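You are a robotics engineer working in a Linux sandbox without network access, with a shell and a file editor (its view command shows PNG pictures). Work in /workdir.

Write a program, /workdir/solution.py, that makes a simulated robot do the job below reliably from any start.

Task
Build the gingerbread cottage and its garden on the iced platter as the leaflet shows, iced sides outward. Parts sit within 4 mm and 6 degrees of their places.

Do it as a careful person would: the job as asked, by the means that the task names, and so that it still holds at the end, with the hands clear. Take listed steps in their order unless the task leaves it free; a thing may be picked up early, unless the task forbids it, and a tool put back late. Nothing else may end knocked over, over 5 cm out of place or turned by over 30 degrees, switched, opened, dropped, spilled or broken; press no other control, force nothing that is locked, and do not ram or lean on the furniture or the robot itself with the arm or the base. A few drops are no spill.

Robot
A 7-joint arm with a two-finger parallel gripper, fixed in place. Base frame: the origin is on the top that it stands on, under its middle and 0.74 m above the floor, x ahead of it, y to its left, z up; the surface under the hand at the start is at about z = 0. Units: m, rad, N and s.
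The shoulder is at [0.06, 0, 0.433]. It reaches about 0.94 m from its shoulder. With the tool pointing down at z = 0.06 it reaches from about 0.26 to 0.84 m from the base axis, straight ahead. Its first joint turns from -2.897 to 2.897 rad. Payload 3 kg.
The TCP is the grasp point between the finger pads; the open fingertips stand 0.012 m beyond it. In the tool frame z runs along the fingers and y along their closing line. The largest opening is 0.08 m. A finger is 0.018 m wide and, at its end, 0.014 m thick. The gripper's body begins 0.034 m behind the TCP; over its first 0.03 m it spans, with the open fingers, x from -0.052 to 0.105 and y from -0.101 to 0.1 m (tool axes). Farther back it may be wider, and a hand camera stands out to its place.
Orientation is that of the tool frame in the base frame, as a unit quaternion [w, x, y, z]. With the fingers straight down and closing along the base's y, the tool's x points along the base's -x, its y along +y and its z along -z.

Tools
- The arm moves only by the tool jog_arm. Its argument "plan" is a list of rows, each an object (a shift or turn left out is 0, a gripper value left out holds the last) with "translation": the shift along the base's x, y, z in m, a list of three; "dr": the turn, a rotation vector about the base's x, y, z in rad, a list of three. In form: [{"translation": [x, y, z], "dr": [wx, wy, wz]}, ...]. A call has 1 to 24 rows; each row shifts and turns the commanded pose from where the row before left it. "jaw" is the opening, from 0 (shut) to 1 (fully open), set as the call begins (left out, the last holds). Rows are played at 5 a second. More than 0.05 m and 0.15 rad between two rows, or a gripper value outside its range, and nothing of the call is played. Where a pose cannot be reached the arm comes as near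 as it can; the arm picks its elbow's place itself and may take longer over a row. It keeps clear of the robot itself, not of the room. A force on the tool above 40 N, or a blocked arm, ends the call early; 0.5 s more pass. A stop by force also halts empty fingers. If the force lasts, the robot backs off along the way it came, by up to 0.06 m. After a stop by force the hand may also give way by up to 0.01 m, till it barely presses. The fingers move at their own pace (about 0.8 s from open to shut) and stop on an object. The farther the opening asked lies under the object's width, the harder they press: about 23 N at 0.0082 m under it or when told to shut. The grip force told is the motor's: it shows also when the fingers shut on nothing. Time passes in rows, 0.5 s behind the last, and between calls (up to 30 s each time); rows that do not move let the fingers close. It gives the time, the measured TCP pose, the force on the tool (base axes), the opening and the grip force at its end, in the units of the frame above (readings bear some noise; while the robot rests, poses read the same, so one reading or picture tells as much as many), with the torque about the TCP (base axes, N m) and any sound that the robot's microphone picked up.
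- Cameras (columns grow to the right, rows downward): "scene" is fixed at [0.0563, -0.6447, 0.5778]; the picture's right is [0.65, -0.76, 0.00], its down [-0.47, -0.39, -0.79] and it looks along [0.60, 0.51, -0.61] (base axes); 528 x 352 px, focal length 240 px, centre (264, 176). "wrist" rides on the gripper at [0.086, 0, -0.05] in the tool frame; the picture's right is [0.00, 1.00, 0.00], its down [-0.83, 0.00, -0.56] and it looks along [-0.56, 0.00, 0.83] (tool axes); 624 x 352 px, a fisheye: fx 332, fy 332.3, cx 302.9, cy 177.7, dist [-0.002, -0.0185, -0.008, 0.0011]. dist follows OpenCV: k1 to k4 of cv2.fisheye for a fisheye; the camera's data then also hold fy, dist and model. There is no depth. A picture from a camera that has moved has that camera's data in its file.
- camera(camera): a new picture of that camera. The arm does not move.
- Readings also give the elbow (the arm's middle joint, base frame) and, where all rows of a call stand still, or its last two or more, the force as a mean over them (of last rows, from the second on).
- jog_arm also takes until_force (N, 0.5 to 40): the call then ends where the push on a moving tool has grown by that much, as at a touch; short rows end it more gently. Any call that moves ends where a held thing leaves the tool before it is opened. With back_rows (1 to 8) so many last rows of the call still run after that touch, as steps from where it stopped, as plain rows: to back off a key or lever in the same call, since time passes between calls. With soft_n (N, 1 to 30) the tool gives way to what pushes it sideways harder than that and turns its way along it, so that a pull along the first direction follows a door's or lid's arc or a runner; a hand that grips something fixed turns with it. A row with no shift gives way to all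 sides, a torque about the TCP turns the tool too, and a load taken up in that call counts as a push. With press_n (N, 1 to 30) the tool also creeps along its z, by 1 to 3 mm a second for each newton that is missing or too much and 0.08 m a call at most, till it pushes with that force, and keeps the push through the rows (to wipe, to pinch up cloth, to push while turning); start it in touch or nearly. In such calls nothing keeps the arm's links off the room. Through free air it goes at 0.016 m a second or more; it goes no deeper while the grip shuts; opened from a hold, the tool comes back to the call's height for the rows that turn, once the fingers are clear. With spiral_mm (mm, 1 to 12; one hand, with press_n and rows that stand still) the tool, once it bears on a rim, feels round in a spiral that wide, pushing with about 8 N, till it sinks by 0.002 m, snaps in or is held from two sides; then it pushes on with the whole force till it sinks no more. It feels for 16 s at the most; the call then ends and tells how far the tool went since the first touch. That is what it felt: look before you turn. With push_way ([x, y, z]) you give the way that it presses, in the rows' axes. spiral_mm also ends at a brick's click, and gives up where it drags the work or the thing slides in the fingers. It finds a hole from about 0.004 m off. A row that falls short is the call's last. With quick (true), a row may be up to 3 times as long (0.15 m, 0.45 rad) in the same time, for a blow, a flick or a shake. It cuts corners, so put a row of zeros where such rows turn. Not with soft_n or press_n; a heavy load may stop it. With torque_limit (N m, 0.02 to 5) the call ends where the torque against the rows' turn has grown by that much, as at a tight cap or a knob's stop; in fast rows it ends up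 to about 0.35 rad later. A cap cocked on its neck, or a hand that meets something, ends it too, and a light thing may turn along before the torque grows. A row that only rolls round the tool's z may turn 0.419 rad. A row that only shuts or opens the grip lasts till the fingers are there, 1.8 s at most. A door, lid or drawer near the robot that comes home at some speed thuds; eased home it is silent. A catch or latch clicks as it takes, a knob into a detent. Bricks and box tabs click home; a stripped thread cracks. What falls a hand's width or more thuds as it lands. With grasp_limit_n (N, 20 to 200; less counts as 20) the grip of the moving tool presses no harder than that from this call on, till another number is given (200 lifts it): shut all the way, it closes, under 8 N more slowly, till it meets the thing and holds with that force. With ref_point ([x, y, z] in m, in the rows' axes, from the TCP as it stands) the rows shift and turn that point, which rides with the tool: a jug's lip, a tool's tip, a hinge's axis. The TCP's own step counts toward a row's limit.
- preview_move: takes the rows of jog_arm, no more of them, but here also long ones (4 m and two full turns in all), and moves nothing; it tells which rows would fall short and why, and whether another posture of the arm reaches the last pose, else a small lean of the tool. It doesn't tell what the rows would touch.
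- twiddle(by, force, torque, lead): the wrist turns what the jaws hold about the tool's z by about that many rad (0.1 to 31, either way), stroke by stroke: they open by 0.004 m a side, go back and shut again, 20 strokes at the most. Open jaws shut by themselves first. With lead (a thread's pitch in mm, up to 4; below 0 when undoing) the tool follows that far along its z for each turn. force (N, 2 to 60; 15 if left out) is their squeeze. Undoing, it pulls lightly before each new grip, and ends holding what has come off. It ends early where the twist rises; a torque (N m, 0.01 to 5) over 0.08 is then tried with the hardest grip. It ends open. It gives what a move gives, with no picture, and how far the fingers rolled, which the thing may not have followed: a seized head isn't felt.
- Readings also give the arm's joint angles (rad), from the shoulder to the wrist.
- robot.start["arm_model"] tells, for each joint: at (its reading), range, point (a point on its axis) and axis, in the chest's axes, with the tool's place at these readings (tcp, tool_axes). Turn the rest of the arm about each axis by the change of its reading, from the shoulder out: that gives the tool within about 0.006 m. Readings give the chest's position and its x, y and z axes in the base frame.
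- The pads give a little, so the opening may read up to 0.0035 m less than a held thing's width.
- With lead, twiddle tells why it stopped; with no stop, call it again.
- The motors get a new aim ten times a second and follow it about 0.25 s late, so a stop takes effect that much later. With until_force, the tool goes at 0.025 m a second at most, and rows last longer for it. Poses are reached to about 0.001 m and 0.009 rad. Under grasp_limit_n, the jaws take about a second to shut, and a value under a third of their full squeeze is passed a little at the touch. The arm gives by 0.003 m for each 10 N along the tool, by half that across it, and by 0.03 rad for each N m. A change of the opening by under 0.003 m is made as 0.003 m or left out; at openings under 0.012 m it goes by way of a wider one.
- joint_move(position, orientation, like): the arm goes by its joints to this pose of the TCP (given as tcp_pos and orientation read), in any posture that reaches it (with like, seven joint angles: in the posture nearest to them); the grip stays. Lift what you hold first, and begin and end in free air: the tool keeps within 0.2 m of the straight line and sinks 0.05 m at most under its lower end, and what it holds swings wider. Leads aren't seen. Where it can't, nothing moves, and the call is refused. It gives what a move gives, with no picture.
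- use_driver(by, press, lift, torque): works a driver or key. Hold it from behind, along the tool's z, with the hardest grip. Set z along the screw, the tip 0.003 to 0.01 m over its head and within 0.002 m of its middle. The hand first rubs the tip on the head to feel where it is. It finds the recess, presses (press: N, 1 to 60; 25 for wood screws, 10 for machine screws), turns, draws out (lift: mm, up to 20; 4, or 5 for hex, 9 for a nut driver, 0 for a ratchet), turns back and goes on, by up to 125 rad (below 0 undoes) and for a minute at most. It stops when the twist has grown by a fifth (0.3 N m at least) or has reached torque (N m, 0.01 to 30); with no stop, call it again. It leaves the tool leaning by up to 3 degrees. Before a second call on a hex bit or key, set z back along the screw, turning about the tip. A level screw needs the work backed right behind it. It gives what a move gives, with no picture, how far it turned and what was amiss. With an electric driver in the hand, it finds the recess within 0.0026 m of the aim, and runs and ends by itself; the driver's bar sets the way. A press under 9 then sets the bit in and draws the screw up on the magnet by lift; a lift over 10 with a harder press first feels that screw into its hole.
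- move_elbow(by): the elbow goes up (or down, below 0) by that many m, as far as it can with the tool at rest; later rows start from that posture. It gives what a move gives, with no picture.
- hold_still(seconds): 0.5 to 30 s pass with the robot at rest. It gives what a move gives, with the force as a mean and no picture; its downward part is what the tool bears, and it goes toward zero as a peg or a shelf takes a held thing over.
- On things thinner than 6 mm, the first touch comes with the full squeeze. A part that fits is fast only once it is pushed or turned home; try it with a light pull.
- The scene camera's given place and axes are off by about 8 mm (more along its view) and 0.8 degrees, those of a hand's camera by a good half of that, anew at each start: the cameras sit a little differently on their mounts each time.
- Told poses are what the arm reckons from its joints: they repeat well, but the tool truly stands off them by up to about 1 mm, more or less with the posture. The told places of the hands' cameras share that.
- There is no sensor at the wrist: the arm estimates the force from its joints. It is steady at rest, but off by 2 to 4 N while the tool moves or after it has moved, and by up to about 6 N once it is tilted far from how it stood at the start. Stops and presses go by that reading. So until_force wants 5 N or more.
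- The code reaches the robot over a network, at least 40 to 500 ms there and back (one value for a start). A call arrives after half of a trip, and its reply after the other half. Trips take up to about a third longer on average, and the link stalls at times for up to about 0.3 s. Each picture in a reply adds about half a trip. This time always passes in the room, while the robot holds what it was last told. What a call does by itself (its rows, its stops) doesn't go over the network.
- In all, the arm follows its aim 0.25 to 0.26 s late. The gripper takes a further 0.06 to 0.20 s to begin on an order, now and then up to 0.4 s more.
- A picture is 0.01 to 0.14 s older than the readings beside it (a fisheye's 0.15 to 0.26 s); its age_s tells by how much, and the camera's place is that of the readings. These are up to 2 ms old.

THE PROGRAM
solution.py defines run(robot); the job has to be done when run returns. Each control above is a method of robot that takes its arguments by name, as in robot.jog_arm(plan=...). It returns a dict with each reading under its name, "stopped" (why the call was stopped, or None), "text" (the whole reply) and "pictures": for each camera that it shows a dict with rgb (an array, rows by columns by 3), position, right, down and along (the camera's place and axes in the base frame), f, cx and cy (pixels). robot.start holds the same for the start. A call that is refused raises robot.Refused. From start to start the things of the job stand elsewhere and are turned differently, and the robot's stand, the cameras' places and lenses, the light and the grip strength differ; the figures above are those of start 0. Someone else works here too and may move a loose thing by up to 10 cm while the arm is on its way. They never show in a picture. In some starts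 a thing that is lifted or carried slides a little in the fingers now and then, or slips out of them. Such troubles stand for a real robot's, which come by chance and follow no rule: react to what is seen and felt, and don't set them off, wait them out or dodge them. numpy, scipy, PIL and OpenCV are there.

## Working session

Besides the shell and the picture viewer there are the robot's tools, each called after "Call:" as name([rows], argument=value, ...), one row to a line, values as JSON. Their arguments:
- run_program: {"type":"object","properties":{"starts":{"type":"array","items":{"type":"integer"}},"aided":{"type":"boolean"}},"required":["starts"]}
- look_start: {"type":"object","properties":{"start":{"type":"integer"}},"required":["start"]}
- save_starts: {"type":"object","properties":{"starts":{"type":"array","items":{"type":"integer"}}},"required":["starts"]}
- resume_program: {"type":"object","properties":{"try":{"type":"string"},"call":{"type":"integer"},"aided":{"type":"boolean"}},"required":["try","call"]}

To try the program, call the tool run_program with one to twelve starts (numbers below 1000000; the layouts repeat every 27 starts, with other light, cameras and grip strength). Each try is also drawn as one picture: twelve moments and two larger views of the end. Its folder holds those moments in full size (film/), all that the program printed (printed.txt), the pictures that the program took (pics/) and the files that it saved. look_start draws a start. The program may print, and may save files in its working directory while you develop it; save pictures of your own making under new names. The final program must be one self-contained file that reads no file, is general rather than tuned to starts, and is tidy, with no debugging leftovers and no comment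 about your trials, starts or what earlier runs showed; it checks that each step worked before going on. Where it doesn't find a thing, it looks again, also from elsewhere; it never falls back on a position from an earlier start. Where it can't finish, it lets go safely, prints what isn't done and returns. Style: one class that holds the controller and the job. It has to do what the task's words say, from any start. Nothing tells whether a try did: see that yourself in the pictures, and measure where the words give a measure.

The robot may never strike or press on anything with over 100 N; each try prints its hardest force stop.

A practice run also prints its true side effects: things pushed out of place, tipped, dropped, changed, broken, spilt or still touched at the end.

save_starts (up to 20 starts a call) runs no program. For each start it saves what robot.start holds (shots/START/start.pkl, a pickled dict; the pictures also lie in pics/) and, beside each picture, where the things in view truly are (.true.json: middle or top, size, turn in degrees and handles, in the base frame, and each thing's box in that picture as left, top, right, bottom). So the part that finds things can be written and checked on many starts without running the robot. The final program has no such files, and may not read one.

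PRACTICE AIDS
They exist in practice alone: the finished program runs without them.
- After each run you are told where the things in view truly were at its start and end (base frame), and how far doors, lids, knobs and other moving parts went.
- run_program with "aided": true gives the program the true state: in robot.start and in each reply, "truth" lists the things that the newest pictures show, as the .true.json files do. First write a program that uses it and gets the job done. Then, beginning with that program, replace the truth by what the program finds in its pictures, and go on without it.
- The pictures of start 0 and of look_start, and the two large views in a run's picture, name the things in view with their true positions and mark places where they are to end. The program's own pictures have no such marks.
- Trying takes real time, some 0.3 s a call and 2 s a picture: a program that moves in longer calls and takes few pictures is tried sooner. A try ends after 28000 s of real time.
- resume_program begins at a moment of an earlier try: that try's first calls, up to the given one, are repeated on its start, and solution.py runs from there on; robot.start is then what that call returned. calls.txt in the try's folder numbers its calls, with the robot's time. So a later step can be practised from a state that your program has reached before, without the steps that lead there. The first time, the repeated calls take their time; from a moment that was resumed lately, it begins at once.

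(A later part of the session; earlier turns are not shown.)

```bash
cd /workdir; ls; wc -l src/*; cat src/mk.sh; cat src/d_class.py
```

```text
dev
m_scene.png
m_wrist.png
pics
runs
shots
solution.py
src
src_v1
src_v2
src_v3
src_v4
start0
tab.py
tab2.py
v.png
v2.png
  230 src/a_head.py
  182 src/b_cam.py
   95 src/c_kit.py
  144 src/c_search.py
  726 src/d_class.py
   75 src/e_dev.py
    4 src/e_run.py
    1 src/mk.sh
   10 src/x0.py
   21 src/x1.py
   43 src/x2.py
   54 src/x3.py
   46 src/x4.py
    9 src/x5.py
   39 src/x6.py
   33 src/x7.py
   43 src/xx.py
 1755 total
cd /workdir/src; cat a_head.py b_cam.py c_kit.py c_search.py d_class.py > ../dev/lib.py; cat ../dev/lib.py ${1:-e_dev.py} $2 > ../solution.py; python3 -c "import ast;ast.parse(open('/workdir/solution.py').read())"


# ---------------------------------------------------------------- the controller and the job

class Dropped(Exception):
    """The held part has left the fingers."""


class Stuck(Exception):
    """A move or a grip did not work out; the step may be tried again."""


FIXED = np.zeros(6)
LOOSE = np.array([4, 4, 4, 0.07, 0.07, 0.07])
TRIES = 18  # actions that one step of the leaflet may take
COMFORT = 520.0  # distance from the shoulder's axis at which the hand turns most freely


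def slack_of(part, upright):
    return LOOSE * (1, 1, 0.02 if upright and KINDS[part.name].rack else 1, not upright, not upright, 1)


class CottageBuilder:
    def __init__(self, robot):
        self.robot = robot
        self.rng = np.random.default_rng(0)
        self.mount = np.eye(4)  # the hand camera's true pose in its told frame
        self.offset = np.zeros(3)  # from the tool's told place to where the camera's told place puts it
        self.arm_error = np.eye(4)  # takes the told pose of the tool to its true one, hereabouts
        self.platter = self.leaflet = self.held = self.board_colour = None
        self.furniture, self.racks, self.parts = [], [], []
        start, model = robot.start, robot.start["arm_model"]
        chest = frame(*np.array(start["chest position"]) * 1000)
        chest[:3, :3] = np.array(start["chest axes"]).T
        self.home_joints, self.limits = np.array(model["at"]), np.array(model["range"])
        self.pivots = carry_points(chest, np.array(model["point"]) * 1000)
        self.axes = unit(np.array(model["axis"]) @ chest[:3, :3].T)
        self.crosses = np.array([np.cross(np.eye(3), axis) for axis in self.axes])
        self.home_tool = frame(*np.array(model["tcp"]) * 1000)
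        self.home_tool[:3, :3] = np.array(model["tool_axes"]).T
        self.home_tool = chest @ self.home_tool
        self.note(start)
        self.camera_to_tool = inv(make_view(start["pictures"]["wrist"], self.mount).told) @ self.told

    # ------------------------------------------------------------ the arm's geometry

    def forward(self, joints):
        """The tool's pose, and a point on and the direction of each joint's axis."""
        angles = (joints - self.home_joints)[:, None, None]
        turns = np.eye(3) + np.sin(angles) * self.crosses + (1 - np.cos(angles)) * self.crosses @ self.crosses
        link, points, axes = np.eye(4), np.empty((7, 3)), np.empty((7, 3))
        for i in range(7):
            points[i], axes[i] = link[:3, :3] @ self.pivots[i] + link[:3, 3], link[:3, :3] @ self.axes[i]
            link[:3, :3] = link[:3, :3] @ turns[i]
            link[:3, 3] = points[i] - link[:3, :3] @ self.pivots[i]
        return link @ self.home_tool, points, axes

    def inverse(self, pose, joints):
        """Joint angles near the given ones for a pose, and how far they keep from their limits (rad)."""
        low, high = self.limits.T
        for count in range(60):
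            tool, points, axes = self.forward(joints)
            error = np.r_[(pose[:3, 3] - tool[:3, 3]) / 1000, 0.3 * cv2.Rodrigues(pose[:3, :3] @ tool[:3, :3].T)[0].ravel()]
            jacobian = np.r_[np.cross(axes, tool[:3, 3] - points).T / 1000, 0.3 * axes.T]
            pseudo = jacobian.T @ inv(jacobian @ jacobian.T + 1e-4 * np.eye(6))
            ease = -0.6 * ((2 * joints - low - high) / (high - low)) ** 7 - 0.1 * joints * (np.arange(7) == 2)
            step = pseudo @ error + (ease - pseudo @ jacobian @ ease) * (count < 50)
            if abs(step).max() < 1e-3:
                break
            joints = np.clip(joints + step * min(1, 0.4 / abs(step).max()), low, high)
        elbow_bend = joints[3] - 0.47
        return joints, min((joints - low).min(), (high - joints).min(), elbow_bend) if norm(error) < 1e-3 else -1

    def posture(self, pose):
        heading = np.arctan2(pose[1, 3], pose[0, 3] - self.pivots[0, 0])
        return max((self.inverse(pose, np.array([heading, 0.3, 0, 2, 0, 0.8, roll])) for roll in (-2.6, -0.8, 1)),
                   key=lambda found: found[1])

    def reachable(self, pose, spare=0.08):
        joints, margin = self.posture(pose)
        return margin > spare and self.arm_room(joints) > 5

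    # ------------------------------------------------------------ keeping clear

    def scenery(self, without=None):
        return self.furniture + self.racks + [p for p in self.parts if p.found and p is not self.held and p is not without]

    def obstacles(self, without=None):
        return self.scenery(without) + ([self.leaflet] if self.leaflet else [])

    def room(self, tool, enough, opening=None, without=None):
        """How far the hand at that pose, with what it holds, is from everything else (up to enough)."""
        movers = [Record(shape=fingers(round(min(80, opening or self.opening))), pose=tool), Record(shape=PALM, pose=tool)]
        if self.held:
            movers.append(Record(shape=self.held.shape, pose=tool @ self.held.in_hand))
        return clearance(movers, self.obstacles(without), enough)

    def arm_room(self, joints):
        points = self.forward(joints)[1]
        links = [Record(shape=ARM_LINK, pose=frame(*(points[5] + (points[3] - points[5]) * k))) for k in (0, 0.25, 0.5)]
        return clearance(links, self.obstacles(), 20)

    def route(self, start, goal, spin=0.0):
        """Poses from start to goal, turning by about spin, and no higher than it takes to clear everything."""
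        swing = Rotation.from_rotvec(turn_between(start, goal))
        yaw = 2 * np.arctan2(*swing.as_quat()[2:])
        yaw += 2 * np.pi * np.round((spin - yaw) / (2 * np.pi))
        lean = (Rotation.from_rotvec(-yaw * UP) * swing).as_rotvec()
        count = int(max(1, np.ceil(max(norm(goal[:2, 3] - start[:2, 3]) / 15, abs(yaw) / 0.12, norm(lean) / 0.1))))
        margin = 9 if self.held else 12
        poses = []
        for share in np.linspace(0, 1, count + 1):
            pose = twist(np.r_[0, 0, 0, share * yaw * UP]) @ twist(np.r_[0, 0, 0, share * lean]) @ start
            pose[:3, 3] = np.r_[(start + share * (goal - start))[:2, 3], min(start[2, 3], goal[2, 3])]
            while (room := self.room(pose, margin)) < margin:
                pose[2, 3] += max(3, margin - room)
            poses.append(pose)
        heights = ndimage.maximum_filter1d([pose[2, 3] for pose in poses], 3)
        heights[0], heights[-1] = max(heights[0], start[2, 3]), max(heights[-1], goal[2, 3])
        heights = np.minimum(np.maximum.accumulate(heights), np.maximum.accumulate(heights[::-1])[::-1])
        for pose, height in zip(poses, heights):
            pose[2, 3] = height
        return poses + [goal]

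    # ------------------------------------------------------------ moving

    def note(self, reply):
        self.aim = self.told = frame(*np.array(reply["tcp_pos"]) * 1000 + self.offset)
        self.told[:3, :3] = Rotation.from_quat(np.roll(reply["orientation"], -1)).as_matrix()
        self.joints, self.opening, self.squeeze = np.array(reply["joint angles"]), reply["opening"] * 1000, reply["gripper_force"]

    @property
    def tool(self):
        return self.arm_error @ self.told

    def grips(self, hold):
        return max(0.45 * hold.width, hold.width - 8) < self.opening < hold.width + 3.5 and self.squeeze > 0.8

    def act(self, control, **arguments):
        """Runs a control of the robot; tells whether it ran to its end."""
        try:
            reply = control(**arguments)
        except self.robot.Refused as refusal:
            raise Stuck(str(refusal)) from refusal
        self.note(reply)
        if self.held and (not self.grips(self.held.grip) or "left the tool" in (reply["stopped"] or "")):
            self.held.pose, self.held.found, self.held = self.tool @ self.held.in_hand, False, None
            raise Dropped("it slipped from the fingers")
        return not reply["stopped"]

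    def follow(self, poses, step=40, **options):
        """Takes the tool through the poses at up to step mm a row; tells whether nothing stopped it."""
        rows, aim = [], self.aim
        for pose in poses:
            pose = inv(self.arm_error) @ pose
            move = motion(aim, pose)
            if abs(move).max() > 1e-6:
                count = int(np.ceil(max(norm(move[:3]) / step, norm(move[3:]) / min(0.14, step / 100))))
                rows += [{"translation": list(move[:3] / count / 1000), "dr": list(move[3:] / count)}] * count
            aim = pose
        rows += [{}] * (1 if rows else 3)
        if not all(self.act(self.robot.jog_arm, plan=rows[i:i + 24], **options) for i in range(0, len(rows), 24)):
            return False
        distance, angle = gap(self.told, aim)
        if distance < 1.5 and angle < 0.8:  # the joints' own play is not worth chasing in full
            self.aim = twist(0.6 * motion(self.told, aim), self.told[:3, 3]) @ self.told
        return True

    def set_jaws(self, opening):
        if abs(min(opening, 80) - self.opening) > 3:
            self.follow([], jaw=min(1.0, opening / 80))

    def slide_to(self, goal, spin=0.0):
        self.follow(self.route(self.tool, goal, spin), 20 if self.held else 40)
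        distance, angle = gap(self.tool, goal)
        return distance < 5 and angle < 3

    def perch(self, pose, joints, height):
        """A pose well above the given one that the same posture reaches, and its joint angles."""
        pose = shifted(pose, UP * max(0, height - pose[2, 3]))
        outward = pose[:2, 3] - self.pivots[0, :2]
        for radius in np.linspace(max(norm(outward), 330), COMFORT, 12):
            pose[:2, 3] = self.pivots[0, :2] + unit(outward) * radius
            found, margin = self.inverse(pose, joints)
            if margin > 0.06:
                break
        return pose, found

    def hop(self, joints, splits=3):
        """Goes to these joint angles, in shorter moves where a long one is refused."""
        pose = self.forward(joints)[0]
        try:
            self.act(self.robot.joint_move, position=list(pose[:3, 3] / 1000), like=list(joints),
                     orientation=list(np.roll(Rotation.from_matrix(pose[:3, :3]).as_quat(), 1)))
        except Stuck:
            if not splits:
                raise
            self.hop((self.joints + joints) / 2, splits - 1)
            self.hop(joints, splits - 1)

    def swing_to(self, goal, joints):
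        """Goes up, changes the arm's posture by its joints and comes down at the goal."""
        for count, height in product((2, 3, 5), range(230, 520, 55)):
            (start, first), (_, last) = self.perch(self.tool, self.joints, height), self.perch(goal, joints, height)
            stops = [self.perch(self.forward(angles)[0], angles, height)[1] for angles in np.linspace(first, last, count)[1:-1]] + [last]
            if all(self.room(self.forward(angles)[0], 35) >= 35
                   for leg in zip([first] + stops, stops) for angles in np.linspace(*leg, 13)):
                if gap(self.tool, start)[0] > 5:
                    self.slide_to(start)
                for stop in stops:
                    self.hop(stop)
                break
        return self.slide_to(goal)

    def joints_for(self, goal):
        """Joint angles for a pose: near the present ones, unless another posture has much more to spare."""
        (joints, margin), (near, near_margin) = self.posture(goal), self.inverse(goal, self.joints)
        return near if near_margin > min(0.25, margin - 0.05) else joints

    def travel(self, goal):
        """Takes the hand to a pose in free air."""
        joints = self.joints_for(goal)
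        change = joints - self.joints
        if (self.held or abs(change).max() < 0.8) and self.slide_to(goal, change[0] + change[2] - change[6]):
            return
        if not self.swing_to(goal, joints):
            raise Stuck("the hand did not get to where it should")

    # ------------------------------------------------------------ looking

    def look(self):
        view = make_view(self.robot.camera(camera="wrist")["pictures"]["wrist"], self.mount)
        view.fingers, view.hand, view.to_tool = fingers(round(self.opening)), self.told, inv(view.pose) @ self.told
        return view if self.board_colour is None else classify(view, self.board_colour)

    def look_from(self, eye, target):
        """A picture of target from eye, or from as near to it as the arm gets."""
        outward = eye[:2] - self.pivots[0, :2]
        for pull in np.linspace(0, 1, 9):
            at = eye + np.r_[unit(outward) * (COMFORT - norm(outward)), 60] * pull
            along, options = unit(target - at), []
            for heading in np.radians([0, 90, 180, 270]):
                right = unit(np.cross(self.platter.pose[:3, :2] @ [np.cos(heading), np.sin(heading)], along))
                camera = frame(*at)
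                camera[:3, :3] = np.array([right, np.cross(along, right), along]).T
                tool = camera @ self.camera_to_tool
                if tool[2, 2] < -0.72 and self.room(tool, 25) >= 25 and self.reachable(tool, 0.2):
                    options.append(tool)
            if options:
                with suppress(Stuck):
                    self.travel(min(options, key=lambda tool: norm(self.joints_for(tool) - self.joints)))
                break
        return self.look()

    def on_platter(self, *point):
        return carry_points(self.platter.pose, point)

    def find_platter(self):
        """Looks down from several places till the platter's beads show."""
        self.follow([shifted(self.tool, UP * max(0, 400 - self.tool[2, 3]))], jaw=0.3)
        for radius, heading in product((500, 380, 620), (10, 45, -25, 80, -60)):
            self.travel(frame(yaw=heading) @ frame(radius, 0, 420, pitch=205))
            view = self.look()
            score, pose = spot_platter(view)
            if score > 0.35:
                colour = board_colour_in(view, pose)
                found = Record(shape=platter(), pose=pose)
                fit([classify(view, colour)], [(found, [8, 8, 8, 0.01, 0.01, 0.03])], [], (8, 5, 3, 2), (0, 0))
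                if found.share > 0.4 and found.matched > 150:
                    self.platter, self.board_colour = found, colour
                    return
        raise Stuck("the iced platter was not found")

    def calibrate(self):
        """Finds how the camera sits on the hand, and the platter's exact pose, from views all round it."""
< truncated lines 314-496 >
...t_match(product([part], [part.pose] + leans), part.views, False)
            self.register(part.views, part)
        fit(views, [(part, FIXED)], self.scenery(part), ())
        part.found = part.share > 0.37
        if not part.found:
            part.pose, part.place, part.views = before, None, []
            raise Stuck(f"the {part.name} is not where it was")

    def inspect(self, part):
        """Measures a part's pose from above."""
        face, foot = part.pose[:3, 0] * (1 if part.pose[2, 0] > -0.3 else -1), part.pose[:3, 1]
        eyes = [centre_of(part) + 185 * unit(UP + out * face + along * foot) for out, along in ((0.45, -0.45), (0.45, 0.45), (-0.3, 0))]
        self.locate(part, [self.look_from(eye, centre_of(part)) for eye in eyes])

    def measure(self, part, hold):
        """Measures a part's pose from both sides of where the hand takes it."""
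        views = []
        for side in sorted((-55, 55), key=lambda y: gap(self.tool, part.pose @ hold.pose @ frame(y=y))[0]):
            for back, rise in ((55, 0), (55, 30), (80, 40), (60, 80), (100, 80)):
                pose = shifted(part.pose @ hold.pose @ frame(y=side, z=-back), UP * rise)
                if self.room(pose, 12) >= 12 and self.reachable(pose):
                    self.travel(pose)
                    views.append(self.look())
                    break
            else:
                views.append(self.look_from(centre_of(part) + 200 * UP + side * (part.pose @ hold.pose)[:3, 1], centre_of(part)))
        self.locate(part, views)

    # ------------------------------------------------------------ picking and placing

    def can_hold(self, part, pose, hold, opening):
        """Whether the hand, that far open, gets to and away from the part at that pose."""
        tool = pose @ hold.pose
        return (tool[2, 2] < -0.3 and self.room(tool, 1, opening, part) > -0.5
                and all(self.room(tool @ frame(z=-back), 2, opening, part) > 0.5 for back in (15, 35))
                and self.reachable(tool) and self.reachable(tool @ frame(z=-35), 0.03))

    def holds(self, part, pose):
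        return [hold for hold in KINDS[part.name].grips if self.can_hold(part, pose, hold, hold.width + 12)]

    def transfer(self, part, start, holds, goals):
        """The most upright of the grips that takes a part from start to one of the goals, and that goal; or None."""
        options = sorted(product(holds, goals), key=lambda option: (
            not option[0].by_faces, round((option[1].pose @ option[0].pose)[2, 2] + (start @ option[0].pose)[2, 2], 1)))
        return next(((hold, goal) for hold, goal in options if self.can_hold(part, goal.pose, hold, hold.width + 8)), None)

    def goals(self, part, target):
        turn = self.platter.pose[:3, :3]
        return [place(part.name, self.platter.pose @ target.pose @ frame(yaw=yaw), target.depth, turn @ target.way, target.above)
                for yaw in (0, 180)[:1 + KINDS[part.name].two_faced]]

    def rests(self, part):
        """The ways in which a part can stand in the free racks, or else lie where it was found."""
        if not KINDS[part.name].rack:
            yield place(part.name, part.home, 5)
        taken = [centre_of(p)[:2] for p in self.parts if p.found and p is not part]
        free = [rack for rack in self.racks if rack.shape is KINDS[part.name].rack
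                and all(norm(spot - rack.pose[:2, 3]) > 30 for spot in taken)]
        for rack, roll, yaw in product(sorted(free, key=lambda rack: gap(rack.pose, part.pose)[0]), KINDS[part.name].rolls, (0, 180)):
            corners = carry_points(frame(roll=roll), part.shape.corners)
            seat = frame(0, -(corners[:, 1].min() + corners[:, 1].max()) / 2, -corners[:, 2].min(), roll=roll)
            yield place(part.name, rack.pose @ frame(yaw=yaw) @ seat, rack.shape.high[2])

    def beds(self, part):
        """Level spots on the board, the platter or empty racks where a part can lie flat, the nearer ones first."""
        eye = self.on_platter(0, 0, 1e4)
        rays = unit(self.on_platter(*product(range(-190, 205, 3), range(-460, 460, 3), [0])) - eye)
        ground = eye + rays * cast(eye, rays, self.obstacles(part))[0][:, None]
        flat = frame(pitch=-90 * np.sign(part.pose[2, 0])) @ frame(*-part.shape.cloud.mean(0))
        spots = [self.platter.pose @ frame(*spot) for spot in product(range(-80, 161, 20), range(-330, 331, 30), [0], range(0, 360, 30))]
        compass = [[1, 1, 0, -1, -1, -1, 0, 1], [0, 1, 1, 1, 0, -1, -1, -1]]
        for spot in sorted(spots, key=lambda spot: norm(spot[:3, 3] - centre_of(part)) + self.rng.uniform(0, 150)):
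            near = ground[(abs(ground[:, :2] - spot[:2, 3]) < part.shape.radius).all(1)]
            under = near[depth_inside(part.shape.solids, carry_points(inv(spot @ flat), near) * (0, 1, 1)) > -3]
            top = under[:, 2].max()
            if top < 40 and ((under[under[:, 2] > top - 2.5, :2] - spot[:2, 3]) @ compass).max(0).min() > 10:
                yield place(part.name, shifted(spot @ flat, UP * (top + 4 - spot[2, 3])), 3)

    def plan(self, part, goals):
        """A grip and where to take the part with it: to a goal, or else to a rack or a clear spot for a better grip."""
        holds = self.holds(part, part.pose)
        if found := self.transfer(part, part.pose, holds, goals):
            return found
        rests = [rest for rest in self.rests(part) if self.transfer(part, rest.pose, self.holds(part, rest.pose), goals)]
        if found := self.transfer(part, part.pose, holds, rests):
            return found
        onward = [hold for hold in KINDS[part.name].grips if not hold.by_faces and self.transfer(part, part.pose, [hold], goals + rests)]
        for bed in self.beds(part) if holds and onward else ():
            if any(all(self.can_hold(part, shifted(bed.pose, off), hold, hold.width + 12) for off in product((4, -4), (4, -4), [0]))
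                   for hold in onward) and (found := self.transfer(part, part.pose, holds, [bed])):
                return found
        raise Stuck(f"no grip takes the {part.name} to its place")

    def pick(self, part, hold):
        tool = part.pose @ hold.pose
        wide = self.room(tool, 2, hold.width + 18, part) > 1
        self.set_jaws(hold.width + (18 if wide else 12))
        self.travel(tool @ frame(z=-35))
        self.follow([tool], 5, until_force=10)
        if gap(self.tool, tool)[0] < 3:
            self.follow([], jaw=0, grasp_limit_n=20)
        part.views = []
        if not self.grips(hold):
            self.let_go(part, hold)
            raise Stuck(f"the fingers did not close on the {part.name}")
        off = inv(self.tool) @ part.pose @ hold.pose
        part.in_hand = frame(off[0, 3], 0, off[2, 3], pitch=np.degrees(np.arctan2(off[0, 2], off[2, 2]))) @ inv(hold.pose)
        part.grip, part.place, part.taken_from, self.held = hold, None, part.pose, part
        lift = 6
        while lift < 100 and clearance([Record(shape=part.shape, pose=shifted(part.pose, UP * lift))], self.obstacles(), 5) < 5:
            lift += 2
        self.follow([shifted(self.tool, UP * lift)], 5)

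    def let_go(self, part, hold):
        """Opens as far as there is room, so that the fingers do not drag the part, and draws back."""
        self.held = None
        openings = [min(80, hold.width + extra) for extra in ((26, 20, 14, 8) if KINDS[part.name].rack is HOLDER else (8,))]
        self.follow([], jaw=next((wide for wide in openings if self.room(self.tool, 2, wide, part) > 1), openings[-1]) / 80)
        self.follow([self.tool @ frame(z=-35)], 8)

    def put(self, part, goal):
        """Lowers the held part into the goal and lets go of it; tells whether it went home."""
        landing = goal.pose @ frame(*goal.above)
        across = landing[:3, 0]
        first, second = (np.cross(goal.way, across), across)[::1 if part.grip.by_faces else -1]
        first = landing[:3, 1] if goal.above.any() else first

        def tool(height, nudge=0.0):
            return shifted(landing, goal.way * height + nudge) @ inv(part.in_hand)

        self.travel(tool(goal.depth + 11))
        self.register([self.look()])
        height = goal.depth + 3
        for nudge in [first * k for k in (0, 1.2, -1.2, 2.4, -2.4)] + [second * k for k in (1.2, -1.2)]:
            self.follow([tool(height, nudge)], 5)
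            if height < 20 or self.follow([tool(10, nudge)], 3, until_force=10):
                self.follow([tool(0, nudge)], 2, until_force=10)
            height = (self.tool - tool(0))[:3, 3] @ goal.way
            if height < 2.5:
                break
            height += 4
            self.follow([tool(height, nudge)], 2)
        else:
            self.follow([tool(height), tool(goal.depth + 11)], 4)
            return False
        if goal.above.any():
            self.follow([goal.pose @ inv(part.in_hand)], 1, until_force=6)
        part.pose = self.tool @ part.in_hand
        self.let_go(part, part.grip)
        return True

    def put_back(self, part):
        """Sets the held part down in its rack, or where it was taken from if the hand does not get there so."""
        homes = sorted((part.home, part.home @ frame(yaw=180)), key=lambda pose: gap(pose, part.taken_from)[1])
        home = next((pose for pose in homes if self.can_hold(part, pose, part.grip, part.grip.width + 8)), part.taken_from)
        self.travel(shifted(home, UP * 35) @ inv(part.in_hand))
        self.follow([home @ inv(part.in_hand)], 2, until_force=8)
        part.pose = self.tool @ part.in_hand
        self.let_go(part, part.grip)

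    def stand_up(self, part, goal):
        """Rights a lollipop that leans in its gumdrop: the shut fingers rest on its head and lead it over the hole."""
        tall = part.shape.high[2]
        top = carry_points(inv(goal.pose) @ part.pose, UP * tall)[:2]
        end = -0.7 * unit(top)

        def tool(spot, lift, yaw):
            return goal.pose @ frame(*spot, tall - spot @ spot / (2 * tall) + lift + FINGERTIP, yaw, pitch=180)

        self.set_jaws(0)
        yaws = [yaw for yaw in (0, 90, 180, 270) if all(self.room(tool(spot, 0, yaw), 3, 1, part) > 2
                                                        and self.reachable(tool(spot, 0, yaw)) for spot in (top, end))]
        if not yaws:
            raise Stuck(f"the hand does not get above the {part.name}")
        yaw = min(yaws, key=lambda yaw: norm(self.joints_for(tool(top, 0, yaw)) - self.joints))
        self.travel(tool(top, 14, yaw))
        self.register([self.look()])
        self.follow([tool(top, 3, yaw)], 4)
        self.follow([tool(top, -0.9, yaw)], 1)
        landed = motion(tool(top, 0, yaw), self.tool)[:3] * (1, 1, 0)
        self.follow([shifted(tool(spot, -0.9, yaw), landed) for spot in np.linspace(top, end, 4)[1:]], 1)
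        self.follow([shifted(tool(end, 3, yaw), landed)], 0.4)
        self.follow([tool(end, 20, yaw)], 5)
        part.pose, part.views = goal.pose, []

    # ------------------------------------------------------------ the job

    def nearest_goal(self, part, target):
        return min(self.goals(part, target), key=lambda goal: gap(part.pose, goal.pose)[1])

    def sits(self, part, target):
        distance, angle = gap(part.pose, self.nearest_goal(part, target).pose, part.shape.centre)
        upright = KINDS[part.name].rack is not HOLDER or part.pose[2, 2] > np.cos(np.radians(2.2))
        return distance < 3 and angle < 4.5 and upright

    def leans_in(self, part, target):
        """Whether the part is a lollipop in its gumdrop that faces the right way."""
        off = motion(self.nearest_goal(part, target).pose, part.pose)
        return KINDS[part.name].rack is HOLDER and norm(off[:3]) < 4 and abs(off[5]) < np.radians(3.5)

    def in_the_way(self, part, target):
        """The uppermost other part that bars the way to one of the leaflet's places, if any."""
        goal = self.goals(part, target)[0]
        path = [Record(shape=part.shape, pose=shifted(goal.pose, goal.way * height)) for height in (6, 20, 45)]
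        barring = [other for other in self.parts if other is not part and clearance(path, [other], 0) < -2.5]
        return max(barring, key=lambda other: centre_of(other)[2], default=None)

    def move(self, part, goals):
        hold, goal = self.plan(part, goals)
        self.measure(part, hold)
        self.pick(part, hold)
        if not self.put(part, goal):
            raise Stuck(f"the {part.name} does not go home")

    def advance(self, target):
        """Does the next thing that one of the leaflet's steps needs, and looks at what came of it."""
        if self.held:
            self.put_back(self.held)
        for part in self.parts:
            if not part.found:
                self.find_again(part)
                return
        spot = self.on_platter(*target.pose[:3, 3])
        part = min((p for p in self.parts if p.name == target.name and not p.place),
                   key=lambda p: (norm(p.pose[:3, 3] - spot) > 30, gap(p.pose, p.home)[0] < 10, norm(centre_of(p)[:2])))
        if self.leans_in(part, target):
            self.stand_up(part, self.nearest_goal(part, target))
        elif not self.sits(part, target):
            if other := self.in_the_way(part, target):
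                self.move(other, list(self.rests(other)))
                self.inspect(other)
                return
            self.move(part, self.goals(part, target))
        self.inspect(part)
        if self.sits(part, target):
            part.place, part.views = target, []

    def open_steps(self):
        return [target for target in LEAFLET if not any(part.place is target for part in self.parts)]

    def assemble(self):
        """Works through the leaflet's steps, always at the first one that is open, and checks the whole at the end."""
        tries, reason = Counter(), "it does not stay there"
        while steps := self.open_steps():
            tries[steps[0]] += 1
            if tries[steps[0]] > TRIES:
                raise Stuck(f"the {steps[0].name} did not get to its place: {reason}")
            try:
                self.advance(steps[0])
                if not self.open_steps():
                    self.set_jaws(25)
                    self.review(self.views_round(0, 0))
            except (Dropped, Stuck) as trouble:
                reason = trouble

    def build(self):
        try:
            self.find_platter()
            self.survey(self.calibrate())
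            self.assemble()
        except Stuck as trouble:
            print("Stopped:", trouble)
        with suppress(Dropped, Stuck):
            if self.held:
                self.put_back(self.held)
        with suppress(Dropped, Stuck):
            self.follow([shifted(self.tool, UP * max(0, 260 - self.tool[2, 3]))], 10)
        if self.open_steps():
            print("Not in place:", ", ".join(target.name for target in self.open_steps()))
```

```bash
cd /workdir; cat src/a_head.py src/c_kit.py
```

```text
"""Builds the gingerbread cottage and its garden on the iced platter.

Lengths are in mm, poses are 4 x 4 matrices in the base frame.  Every part is a union of
convex solids; the same model serves to find it in the hand camera's pictures, to keep the
hand clear of it and to check where it sits.  A part's frame has its origin in the middle of
its foot, x out of its iced face, y along its foot and z up.  The platter's frame has its
origin on the table under its middle, x toward the garden front and y along its long side.
"""
from collections import Counter
from contextlib import suppress
from functools import lru_cache
from itertools import combinations, product

import cv2
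import numpy as np
from scipy import ndimage
from scipy.optimize import least_squares
from scipy.spatial import ConvexHull
from scipy.spatial.transform import Rotation

inv = np.linalg.inv
norm = np.linalg.norm
UP = np.array([0.0, 0.0, 1.0])


class Record:
    """A bundle of named values."""

    def __init__(self, **values):
        self.__dict__.update(values)


def frame(x=0, y=0, z=0, yaw=0, pitch=0, roll=0):
    pose = np.eye(4)
    pose[:3, :3] = Rotation.from_euler("ZYX", [yaw, pitch, roll], degrees=True).as_matrix()
    pose[:3, 3] = x, y, z
    return pose


def carry_points(pose, points):
    return np.asarray(points) @ pose[:3, :3].T + pose[:3, 3]


def shifted(pose, shift):
    return frame(*shift) @ pose


def twist(step, about=(0, 0, 0)):
    """The motion by step (a shift and a rotation vector) about a point."""
    pose = np.eye(4)
    pose[:3, :3] = cv2.Rodrigues(np.array(step[3:], float))[0]
    pose[:3, 3] = step[:3] + np.asarray(about) - pose[:3, :3] @ about
    return pose


def turn_between(start, end):
    return Rotation.from_matrix(end[:3, :3] @ start[:3, :3].T).as_rotvec()


def motion(start, end):
    return np.r_[(end - start)[:3, 3], turn_between(start, end)]


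def gap(first, second, at=(0, 0, 0)):
    """Distance (mm, at a point of the body) and angle (degrees) between two poses."""
    return (norm(carry_points(first, at) - carry_points(second, at)),
            np.degrees(norm(turn_between(first, second))))


def unit(vectors):
    return vectors / np.maximum(norm(vectors, axis=-1, keepdims=True), 1e-9)


# ---------------------------------------------------------------- shapes

DOUGH, ICING, GREEN, YELLOW, PINK, WOOD, BOARD, OTHER, PALE = range(9)


def solid(corners, colour, step=2.5):
    """A convex solid: its planes, and points along its edges with the two faces that meet there."""
    hull = ConvexHull(corners)
    edges = []
    for i, neighbours in enumerate(hull.neighbors):
        for k, j in enumerate(neighbours):
            first, second = hull.equations[i, :3], hull.equations[j, :3]
            if i < j and first @ second < 0.9999:
                a, b = hull.points[np.delete(hull.simplices[i], k)]
                count = int(np.ceil(norm(b - a) / step))
                edges += [(a + (b - a) * (n + 0.5) / count, unit(b - a), first, second) for n in range(count)]
    centre = (hull.min_bound + hull.max_bound) / 2
    return Record(planes=np.unique(hull.equations.round(5), axis=0), edges=np.array(edges), colour=colour,
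                  corners=hull.points[hull.vertices], low=hull.min_bound, high=hull.max_bound,
                  centre=centre, radius=norm(hull.points - centre, axis=1).max())


def box(xs, ys, zs, colour, step=4):
    return solid(list(product(xs, ys, zs)), colour, step)


def slab(outline, colour=DOUGH, half=4.0, bevel=0.8):
    """A convex piece of a plate with bevelled edges, from its outline in (y, z)."""
    outline = np.array(outline, float)
    outline = outline[ConvexHull(outline).vertices]
    along = unit(np.roll(outline, -1, 0) - outline)
    after = along[:, ::-1] * [-1, 1]
    before = np.roll(after, 1, 0)
    inset = outline + bevel * (before + after) / (1 + (before * after).sum(1, keepdims=True))
    return solid([(side * x, y, z) for side in (-1, 1) for x, ring in ((half - bevel, outline), (half, inset))
                  for y, z in ring], colour)


def turned(profile, colour, at=(0, 0, 0), sides=16):
    """A solid of revolution about z, from (radius, z) pairs."""
    angles = np.arange(sides) * 2 * np.pi / sides
    return solid([(r * np.cos(a) + at[0], r * np.sin(a) + at[1], z + at[2]) for r, z in profile for a in angles], colour)


def mirrored(*outlines):
    return [slab([(side * y, z) for y, z in outline]) for outline in outlines for side in (-1, 1)]


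def rectangle(y0, y1, z0, z1):
    return [(y0, z0), (y1, z0), (y1, z1), (y0, z1)]


def depth_inside(solids, points):
    """How deep points lie in a union of solids (below zero: about how far outside)."""
    return np.max([-(points @ s.planes[:, :3].T + s.planes[:, 3]).max(-1) for s in solids], axis=0)


def shape(solids):
    edges = np.concatenate([s.edges for s in solids])
    colours = np.concatenate([np.full(len(s.edges), s.colour) for s in solids])
    corners = np.concatenate([s.corners for s in solids])
    low, high = corners.min(0), corners.max(0)
    cloud = np.r_[corners, edges[:, 0]]
    cloud = cloud[np.unique(np.round(cloud / 2), axis=0, return_index=True)[1]]
    return Record(solids=solids, edges=edges, colours=colours, corners=corners, cloud=cloud, low=low, high=high,
                  centre=(low + high) / 2, radius=norm(high - low) / 2)


def clearance(movers, obstacles, enough):
    """The least distance between two lists of bodies, up to enough."""
    for mover, obstacle in product(movers, obstacles):
        apart = norm(centre_of(mover) - centre_of(obstacle)) - mover.shape.radius - obstacle.shape.radius
        for one, other in ((mover, obstacle), (obstacle, mover)) if apart < enough else ():
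            points = carry_points(inv(other.pose) @ one.pose, one.shape.cloud)
            points = points[((points > other.shape.low - enough) & (points < other.shape.high + enough)).all(1)]
            if len(points):
                low, high = points.min(0) - max(enough, 0), points.max(0) + max(enough, 0)
                near = [s for s in other.shape.solids if (s.high > low).all() and (s.low < high).all()]
                enough = min(enough, -depth_inside(near, points).max()) if near else enough
    return enough


def centre_of(body):
    return carry_points(body.pose, body.shape.centre)


def gable(door):
    middle = [slab([(-35.3, 45), (35.3, 45), (35.3, 82.7), (0, 118), (-35.3, 82.7)])]
    sides = mirrored([(44.7, 0), (62, 0), (62, 56), (44.7, 73.3)], [(60, 51), (70.3, 61.3), (65, 66.6), (54.7, 56.3)])
    if door:
        return shape(middle + sides + mirrored(rectangle(13, 62, 0, 32), rectangle(13, 35.3, 0, 60),
                                               [(13, 34), (20, 34), (20, 50), (2, 50), (2, 45)]))
    return shape(middle + sides + [slab(rectangle(-62, 62, 0, 32)), slab(rectangle(-35.3, 35.3, 0, 60))])


def wall():
    return shape([slab(rectangle(-58, 58, 34, 66)), slab(rectangle(-33.3, 33.3, 0, 66))] + mirrored(rectangle(42.7, 58, 0, 66)))


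def tree(forked):
    crown = [(28 * np.cos(a), 60 + 28 * np.sin(a)) for a in np.radians(np.linspace(-80.3, 80.3, 13))]
    sides = mirrored(crown[:-1] + [(7, 87), (4.7, 85)], rectangle(4.7, 12, 0, 45), [(4.7, 0), (22, 0), (22, 10), (12, 20), (4.7, 20)])
    bridge = rectangle(-12, 12, 0, 43) if forked else [(-12, 45), (12, 45), (12, 84), (4.7, 87.6), (-4.7, 87.6), (-12, 84)]
    return shape(sides + [slab(bridge)])


def fence():
    pickets = [slab([(y - 7.5, 0), (y + 7.5, 0), (y + 7.5, 29.5), (y, 38.5), (y - 7.5, 29.5)]) for y in (-22.5, -7.5, 7.5, 22.5)]
    return shape(pickets + [slab(rectangle(-30, 30, 0, 29.5))])


def lollipop(colour):
    head = [(13 * np.sin(a), 55 + 13 * np.cos(a)) for a in np.radians(np.arange(0, 360, 45))]
    return shape([slab(head, colour, half=3.3), turned([(1.3, 0), (2.5, 3), (2.5, 45)], ICING)])


def candy_stick():
    angles = np.radians(np.arange(0, 360, 15))
    return shape([solid([(6 * np.sin(a), y, 6 + 6 * np.cos(a)) for y in (-60, 60) for a in angles], ICING)])


def rails(half):
    return shape([solid([(side * x, y, z) for y in (-half, half) for x, z in ((4.7, 0), (4.7, 10), (12.7, 10), (12.7, 0))],
                        WOOD) for side in (-1, 1)])


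SOCKETS = [(-63, -45, 66.2), (13, -45, 66.2), (-40, 100, 26.1), (73, -95, 34.2), (73, 5, 34.2)]
GUMDROPS = [(60, 75), (40, 118)]
BOARD_TOP, PLATTER_TOP = 12.0, 24.0
BEADS = np.array([(x + dx, y + end * (half - dy), 26.8) for x, y, half in SOCKETS for end in (-1, 1)
                  for dx, dy in [(side * 8.1, 6.5 + 4.3 * k) for side in (-1, 1) for k in range(3)]
                  + [(5.1 * k, 0) for k in (-1, 0, 1)]])


def platter():
    bead = [(3.65 * np.cos(a), 5.6 * np.sin(a)) for a in np.radians([-30, 0, 25, 50, 75])]
    return shape([box((-95, 95), (-140, 140), (BOARD_TOP, PLATTER_TOP), WOOD)]
                 + [turned(bead, ICING, at, 10) for at in BEADS]
                 + [turned([(11, 24), (11, 38)], GREEN, (x, y, 0), 24) for x, y in GUMDROPS])


FINGERTIP = 12.0  # how far the fingers reach beyond the TCP


@lru_cache(maxsize=None)
def fingers(opening):
    return shape([solid([(x * wide, side * (opening / 2 + y), z) for x in (-1, 1)
                         for wide, thick, z in ((9, 14, FINGERTIP), (11, 24, -34)) for y in (0, thick)], OTHER)
                  for side in (-1, 1)])


PALM = shape([box(xs, (-half, half), zs, OTHER, 8) for xs, half, zs in (
    ((-26, 26), 101, (-64, -34)), ((-33, 33), 101, (-110, -64)), ((-52, 105), 13, (-64, -34)),
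    ((60, 105), 35, (-90, -34)), ((-55, 70), 50, (-270, -64)))])
ARM_LINK = shape([turned([(40, -55), (70, -20), (70, 20), (40, 55)], OTHER, sides=6)])
LEAFLET_ROOM = shape([solid([(x, y, z) for y in (-300, 350) for x, z in ((-137, 0), (-271, 268), (-420, 268), (-420, 0))],
                            OTHER, 15)])


# ---------------------------------------------------------------- the kit and the leaflet's steps

def grip(at, along, closing, width):
    """A way to hold a part: the tool's pose in the part's frame, and the width between the pads."""
    pose = frame(*at)
    pose[:3, :3] = np.array([np.cross(closing, along), closing, along]).T
    return Record(pose=pose, width=width, by_faces=abs(closing[0]) > 0.9)


def face_grips(spots, width=8):
    """Grips on the two faces, from (y, z, lean of the fingers in the part's plane)."""
    return [grip((0, mirror * y, z), np.array([0, mirror * np.sin(np.radians(lean)), -np.cos(np.radians(lean))]),
                 np.array([side, 0, 0]), width)
            for y, z, lean in spots for mirror in ((1, -1) if y or lean else (1,)) for side in (1, -1)]


def rim_grips(y, z, toward, width, leans=(45, 35, 55, 0)):
    """Grips across the rim for a part that lies flat: the fingers lean toward a direction in its plane and end at (y, z)."""
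    grips, toward = [], np.array([0, *toward])
    for lean, face, side in product(np.radians(leans), (1, -1), (1, -1)):
        out = np.array([face, 0, 0])
        along, ahead = toward * np.sin(lean) - out * np.cos(lean), toward * np.cos(lean) + out * np.sin(lean)
        heel = [0, y, z] - 3.2 * out - toward * 7.2 / max(np.tan(lean), 0.4)
        grips.append(grip(heel + 9 * ahead - FINGERTIP * along, along, side * np.cross(out, toward), width))
    return grips


def kind(body_shape, grips, count=1, colour=DOUGH, two_faced=True, rack=None, rolls=(0,)):
    """A kind of part; rolls are the turns in its own plane at which it stands in a rack."""
    return Record(shape=body_shape, grips=grips, count=count, colour=colour, two_faced=two_faced, rack=rack, rolls=rolls)


GABLE_GRIPS = (face_grips([(0, 98, 0), (0, 98, 20), (-10, 90, 40), (-25, 70, 65)]) + rim_grips(0, 74.5, (0, -1), 70.6)
               + rim_grips(52, 33.3, (-1, 0), 66.6, [0]) + rim_grips(-52, 33.3, (1, 0), 66.6, [0]))
TREE_GRIPS = (face_grips([(-16, 72, 0), (-16, 72, 15), (-16, 72, 30), (-16, 68, 50)]) + rim_grips(0, 52, (0, -1), 56)
              + rim_grips(5, 52.5, (0.57, -0.82), 56, [0]) + rim_grips(-5, 52.5, (-0.57, -0.82), 56, [0]))
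LOLLIPOP_GRIPS = (face_grips([(0, 57, lean) for lean in (0, 15, 25, 35, 50)], 6.6) + rim_grips(0, 47, (0, -1), 26)
                  + rim_grips(0, 24, (0, -1), 5, [0]))
LONG_RACK, SHORT_RACK = rails(56), rails(26)
HOLDER = shape([turned([(10, 0), (10, 16)], WOOD)])
KINDS = {
    "door gable": kind(gable(True), GABLE_GRIPS, two_faced=False, rack=LONG_RACK),
    "heart gable": kind(gable(False), GABLE_GRIPS, two_faced=False, rack=LONG_RACK),
    "wall": kind(wall(), face_grips([(0, 60, 0), (0, 60, 20), (-50, 55, 45), (-50, 50, 65)])
                 + rim_grips(-15, 33, (1, 0), 66) + rim_grips(15, 33, (-1, 0), 66),
                 2, two_faced=False, rack=LONG_RACK, rolls=(0, 90, -90)),
    "roof": kind(shape([slab(rectangle(-60, 60, 0, 81))]),
                 face_grips([(0, 73, 0), (0, 73, 20), (-59, 55, 42), (-59, 55, 55), (-59, 45, 70)]),
                 2, two_faced=False, rack=LONG_RACK, rolls=(0, 90, -90)),
    "candy stick": kind(candy_stick(), face_grips([(0, 13.5, 0), (0, 14.5, 15), (0, 15.5, 30)], 12), colour=ICING),
    "forked tree": kind(tree(True), TREE_GRIPS, rack=SHORT_RACK),
    "arched tree": kind(tree(False), TREE_GRIPS, rack=SHORT_RACK),
    "fence": kind(fence(), face_grips([(-8, 29, 0), (-8, 30, 15), (-22, 33, 28), (-20, 29, 40), (-20, 27, 50), (-20, 27, 60)])
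                  + rim_grips(0, 13, (0, -1), 60) + rim_grips(9, 19.2, (1, 0), 38.5, [0]), 2, rack=SHORT_RACK),
    "yellow lollipop": kind(lollipop(YELLOW), LOLLIPOP_GRIPS, colour=YELLOW, rack=HOLDER),
    "pink lollipop": kind(lollipop(PINK), LOLLIPOP_GRIPS, colour=PINK, rack=HOLDER),
}
LOOK_ALIKES = [{"door gable", "heart gable"}, {"forked tree", "arched tree"}]


def rolled_upright(stick):
    """The pose of a round stick, rolled about its length till its z points up."""
    pose, across = np.eye(4), unit(np.cross(stick.pose[:3, 1], UP))
    pose[:3] = np.array([across, stick.pose[:3, 1], np.cross(across, stick.pose[:3, 1]), centre_of(stick)]).T
    return pose @ frame(*-stick.shape.centre)


def place(name, pose, depth, way=UP, above=(0, 0, 0)):
    """Where a part belongs.  It comes in against way, is guided for the last depth mm,
    and first lands by above (in its own axes) off its place."""
    return Record(name=name, pose=pose, depth=depth, way=np.array(way), above=np.array(above))


def roof_place(side):
    pose = frame(-25, -45 + side * 60.8, 86.8, yaw=90 * side, pitch=-45)
    return place("roof", pose, 10, pose[:3, 0], (0, 0, 3))


LEAFLET = [
    place("door gable", frame(13, -45, PLATTER_TOP), 9),
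    place("heart gable", frame(-63, -45, PLATTER_TOP, yaw=180), 9),
    place("wall", frame(-25, -5, PLATTER_TOP, yaw=90), 83),
    place("wall", frame(-25, -85, PLATTER_TOP, yaw=-90), 83),
    roof_place(-1),
    roof_place(1),
    place("candy stick", frame(-25, -45, 144, yaw=90), 8),
    place("forked tree", frame(-40, 100, PLATTER_TOP), 9),
    place("arched tree", frame(-40, 100, PLATTER_TOP, yaw=90), 88),
    place("fence", frame(73, 5, PLATTER_TOP), 9),
    place("fence", frame(73, -95, PLATTER_TOP), 9),
    place("yellow lollipop", frame(*GUMDROPS[0], PLATTER_TOP), 14),
    place("pink lollipop", frame(*GUMDROPS[1], PLATTER_TOP), 14),
]
```

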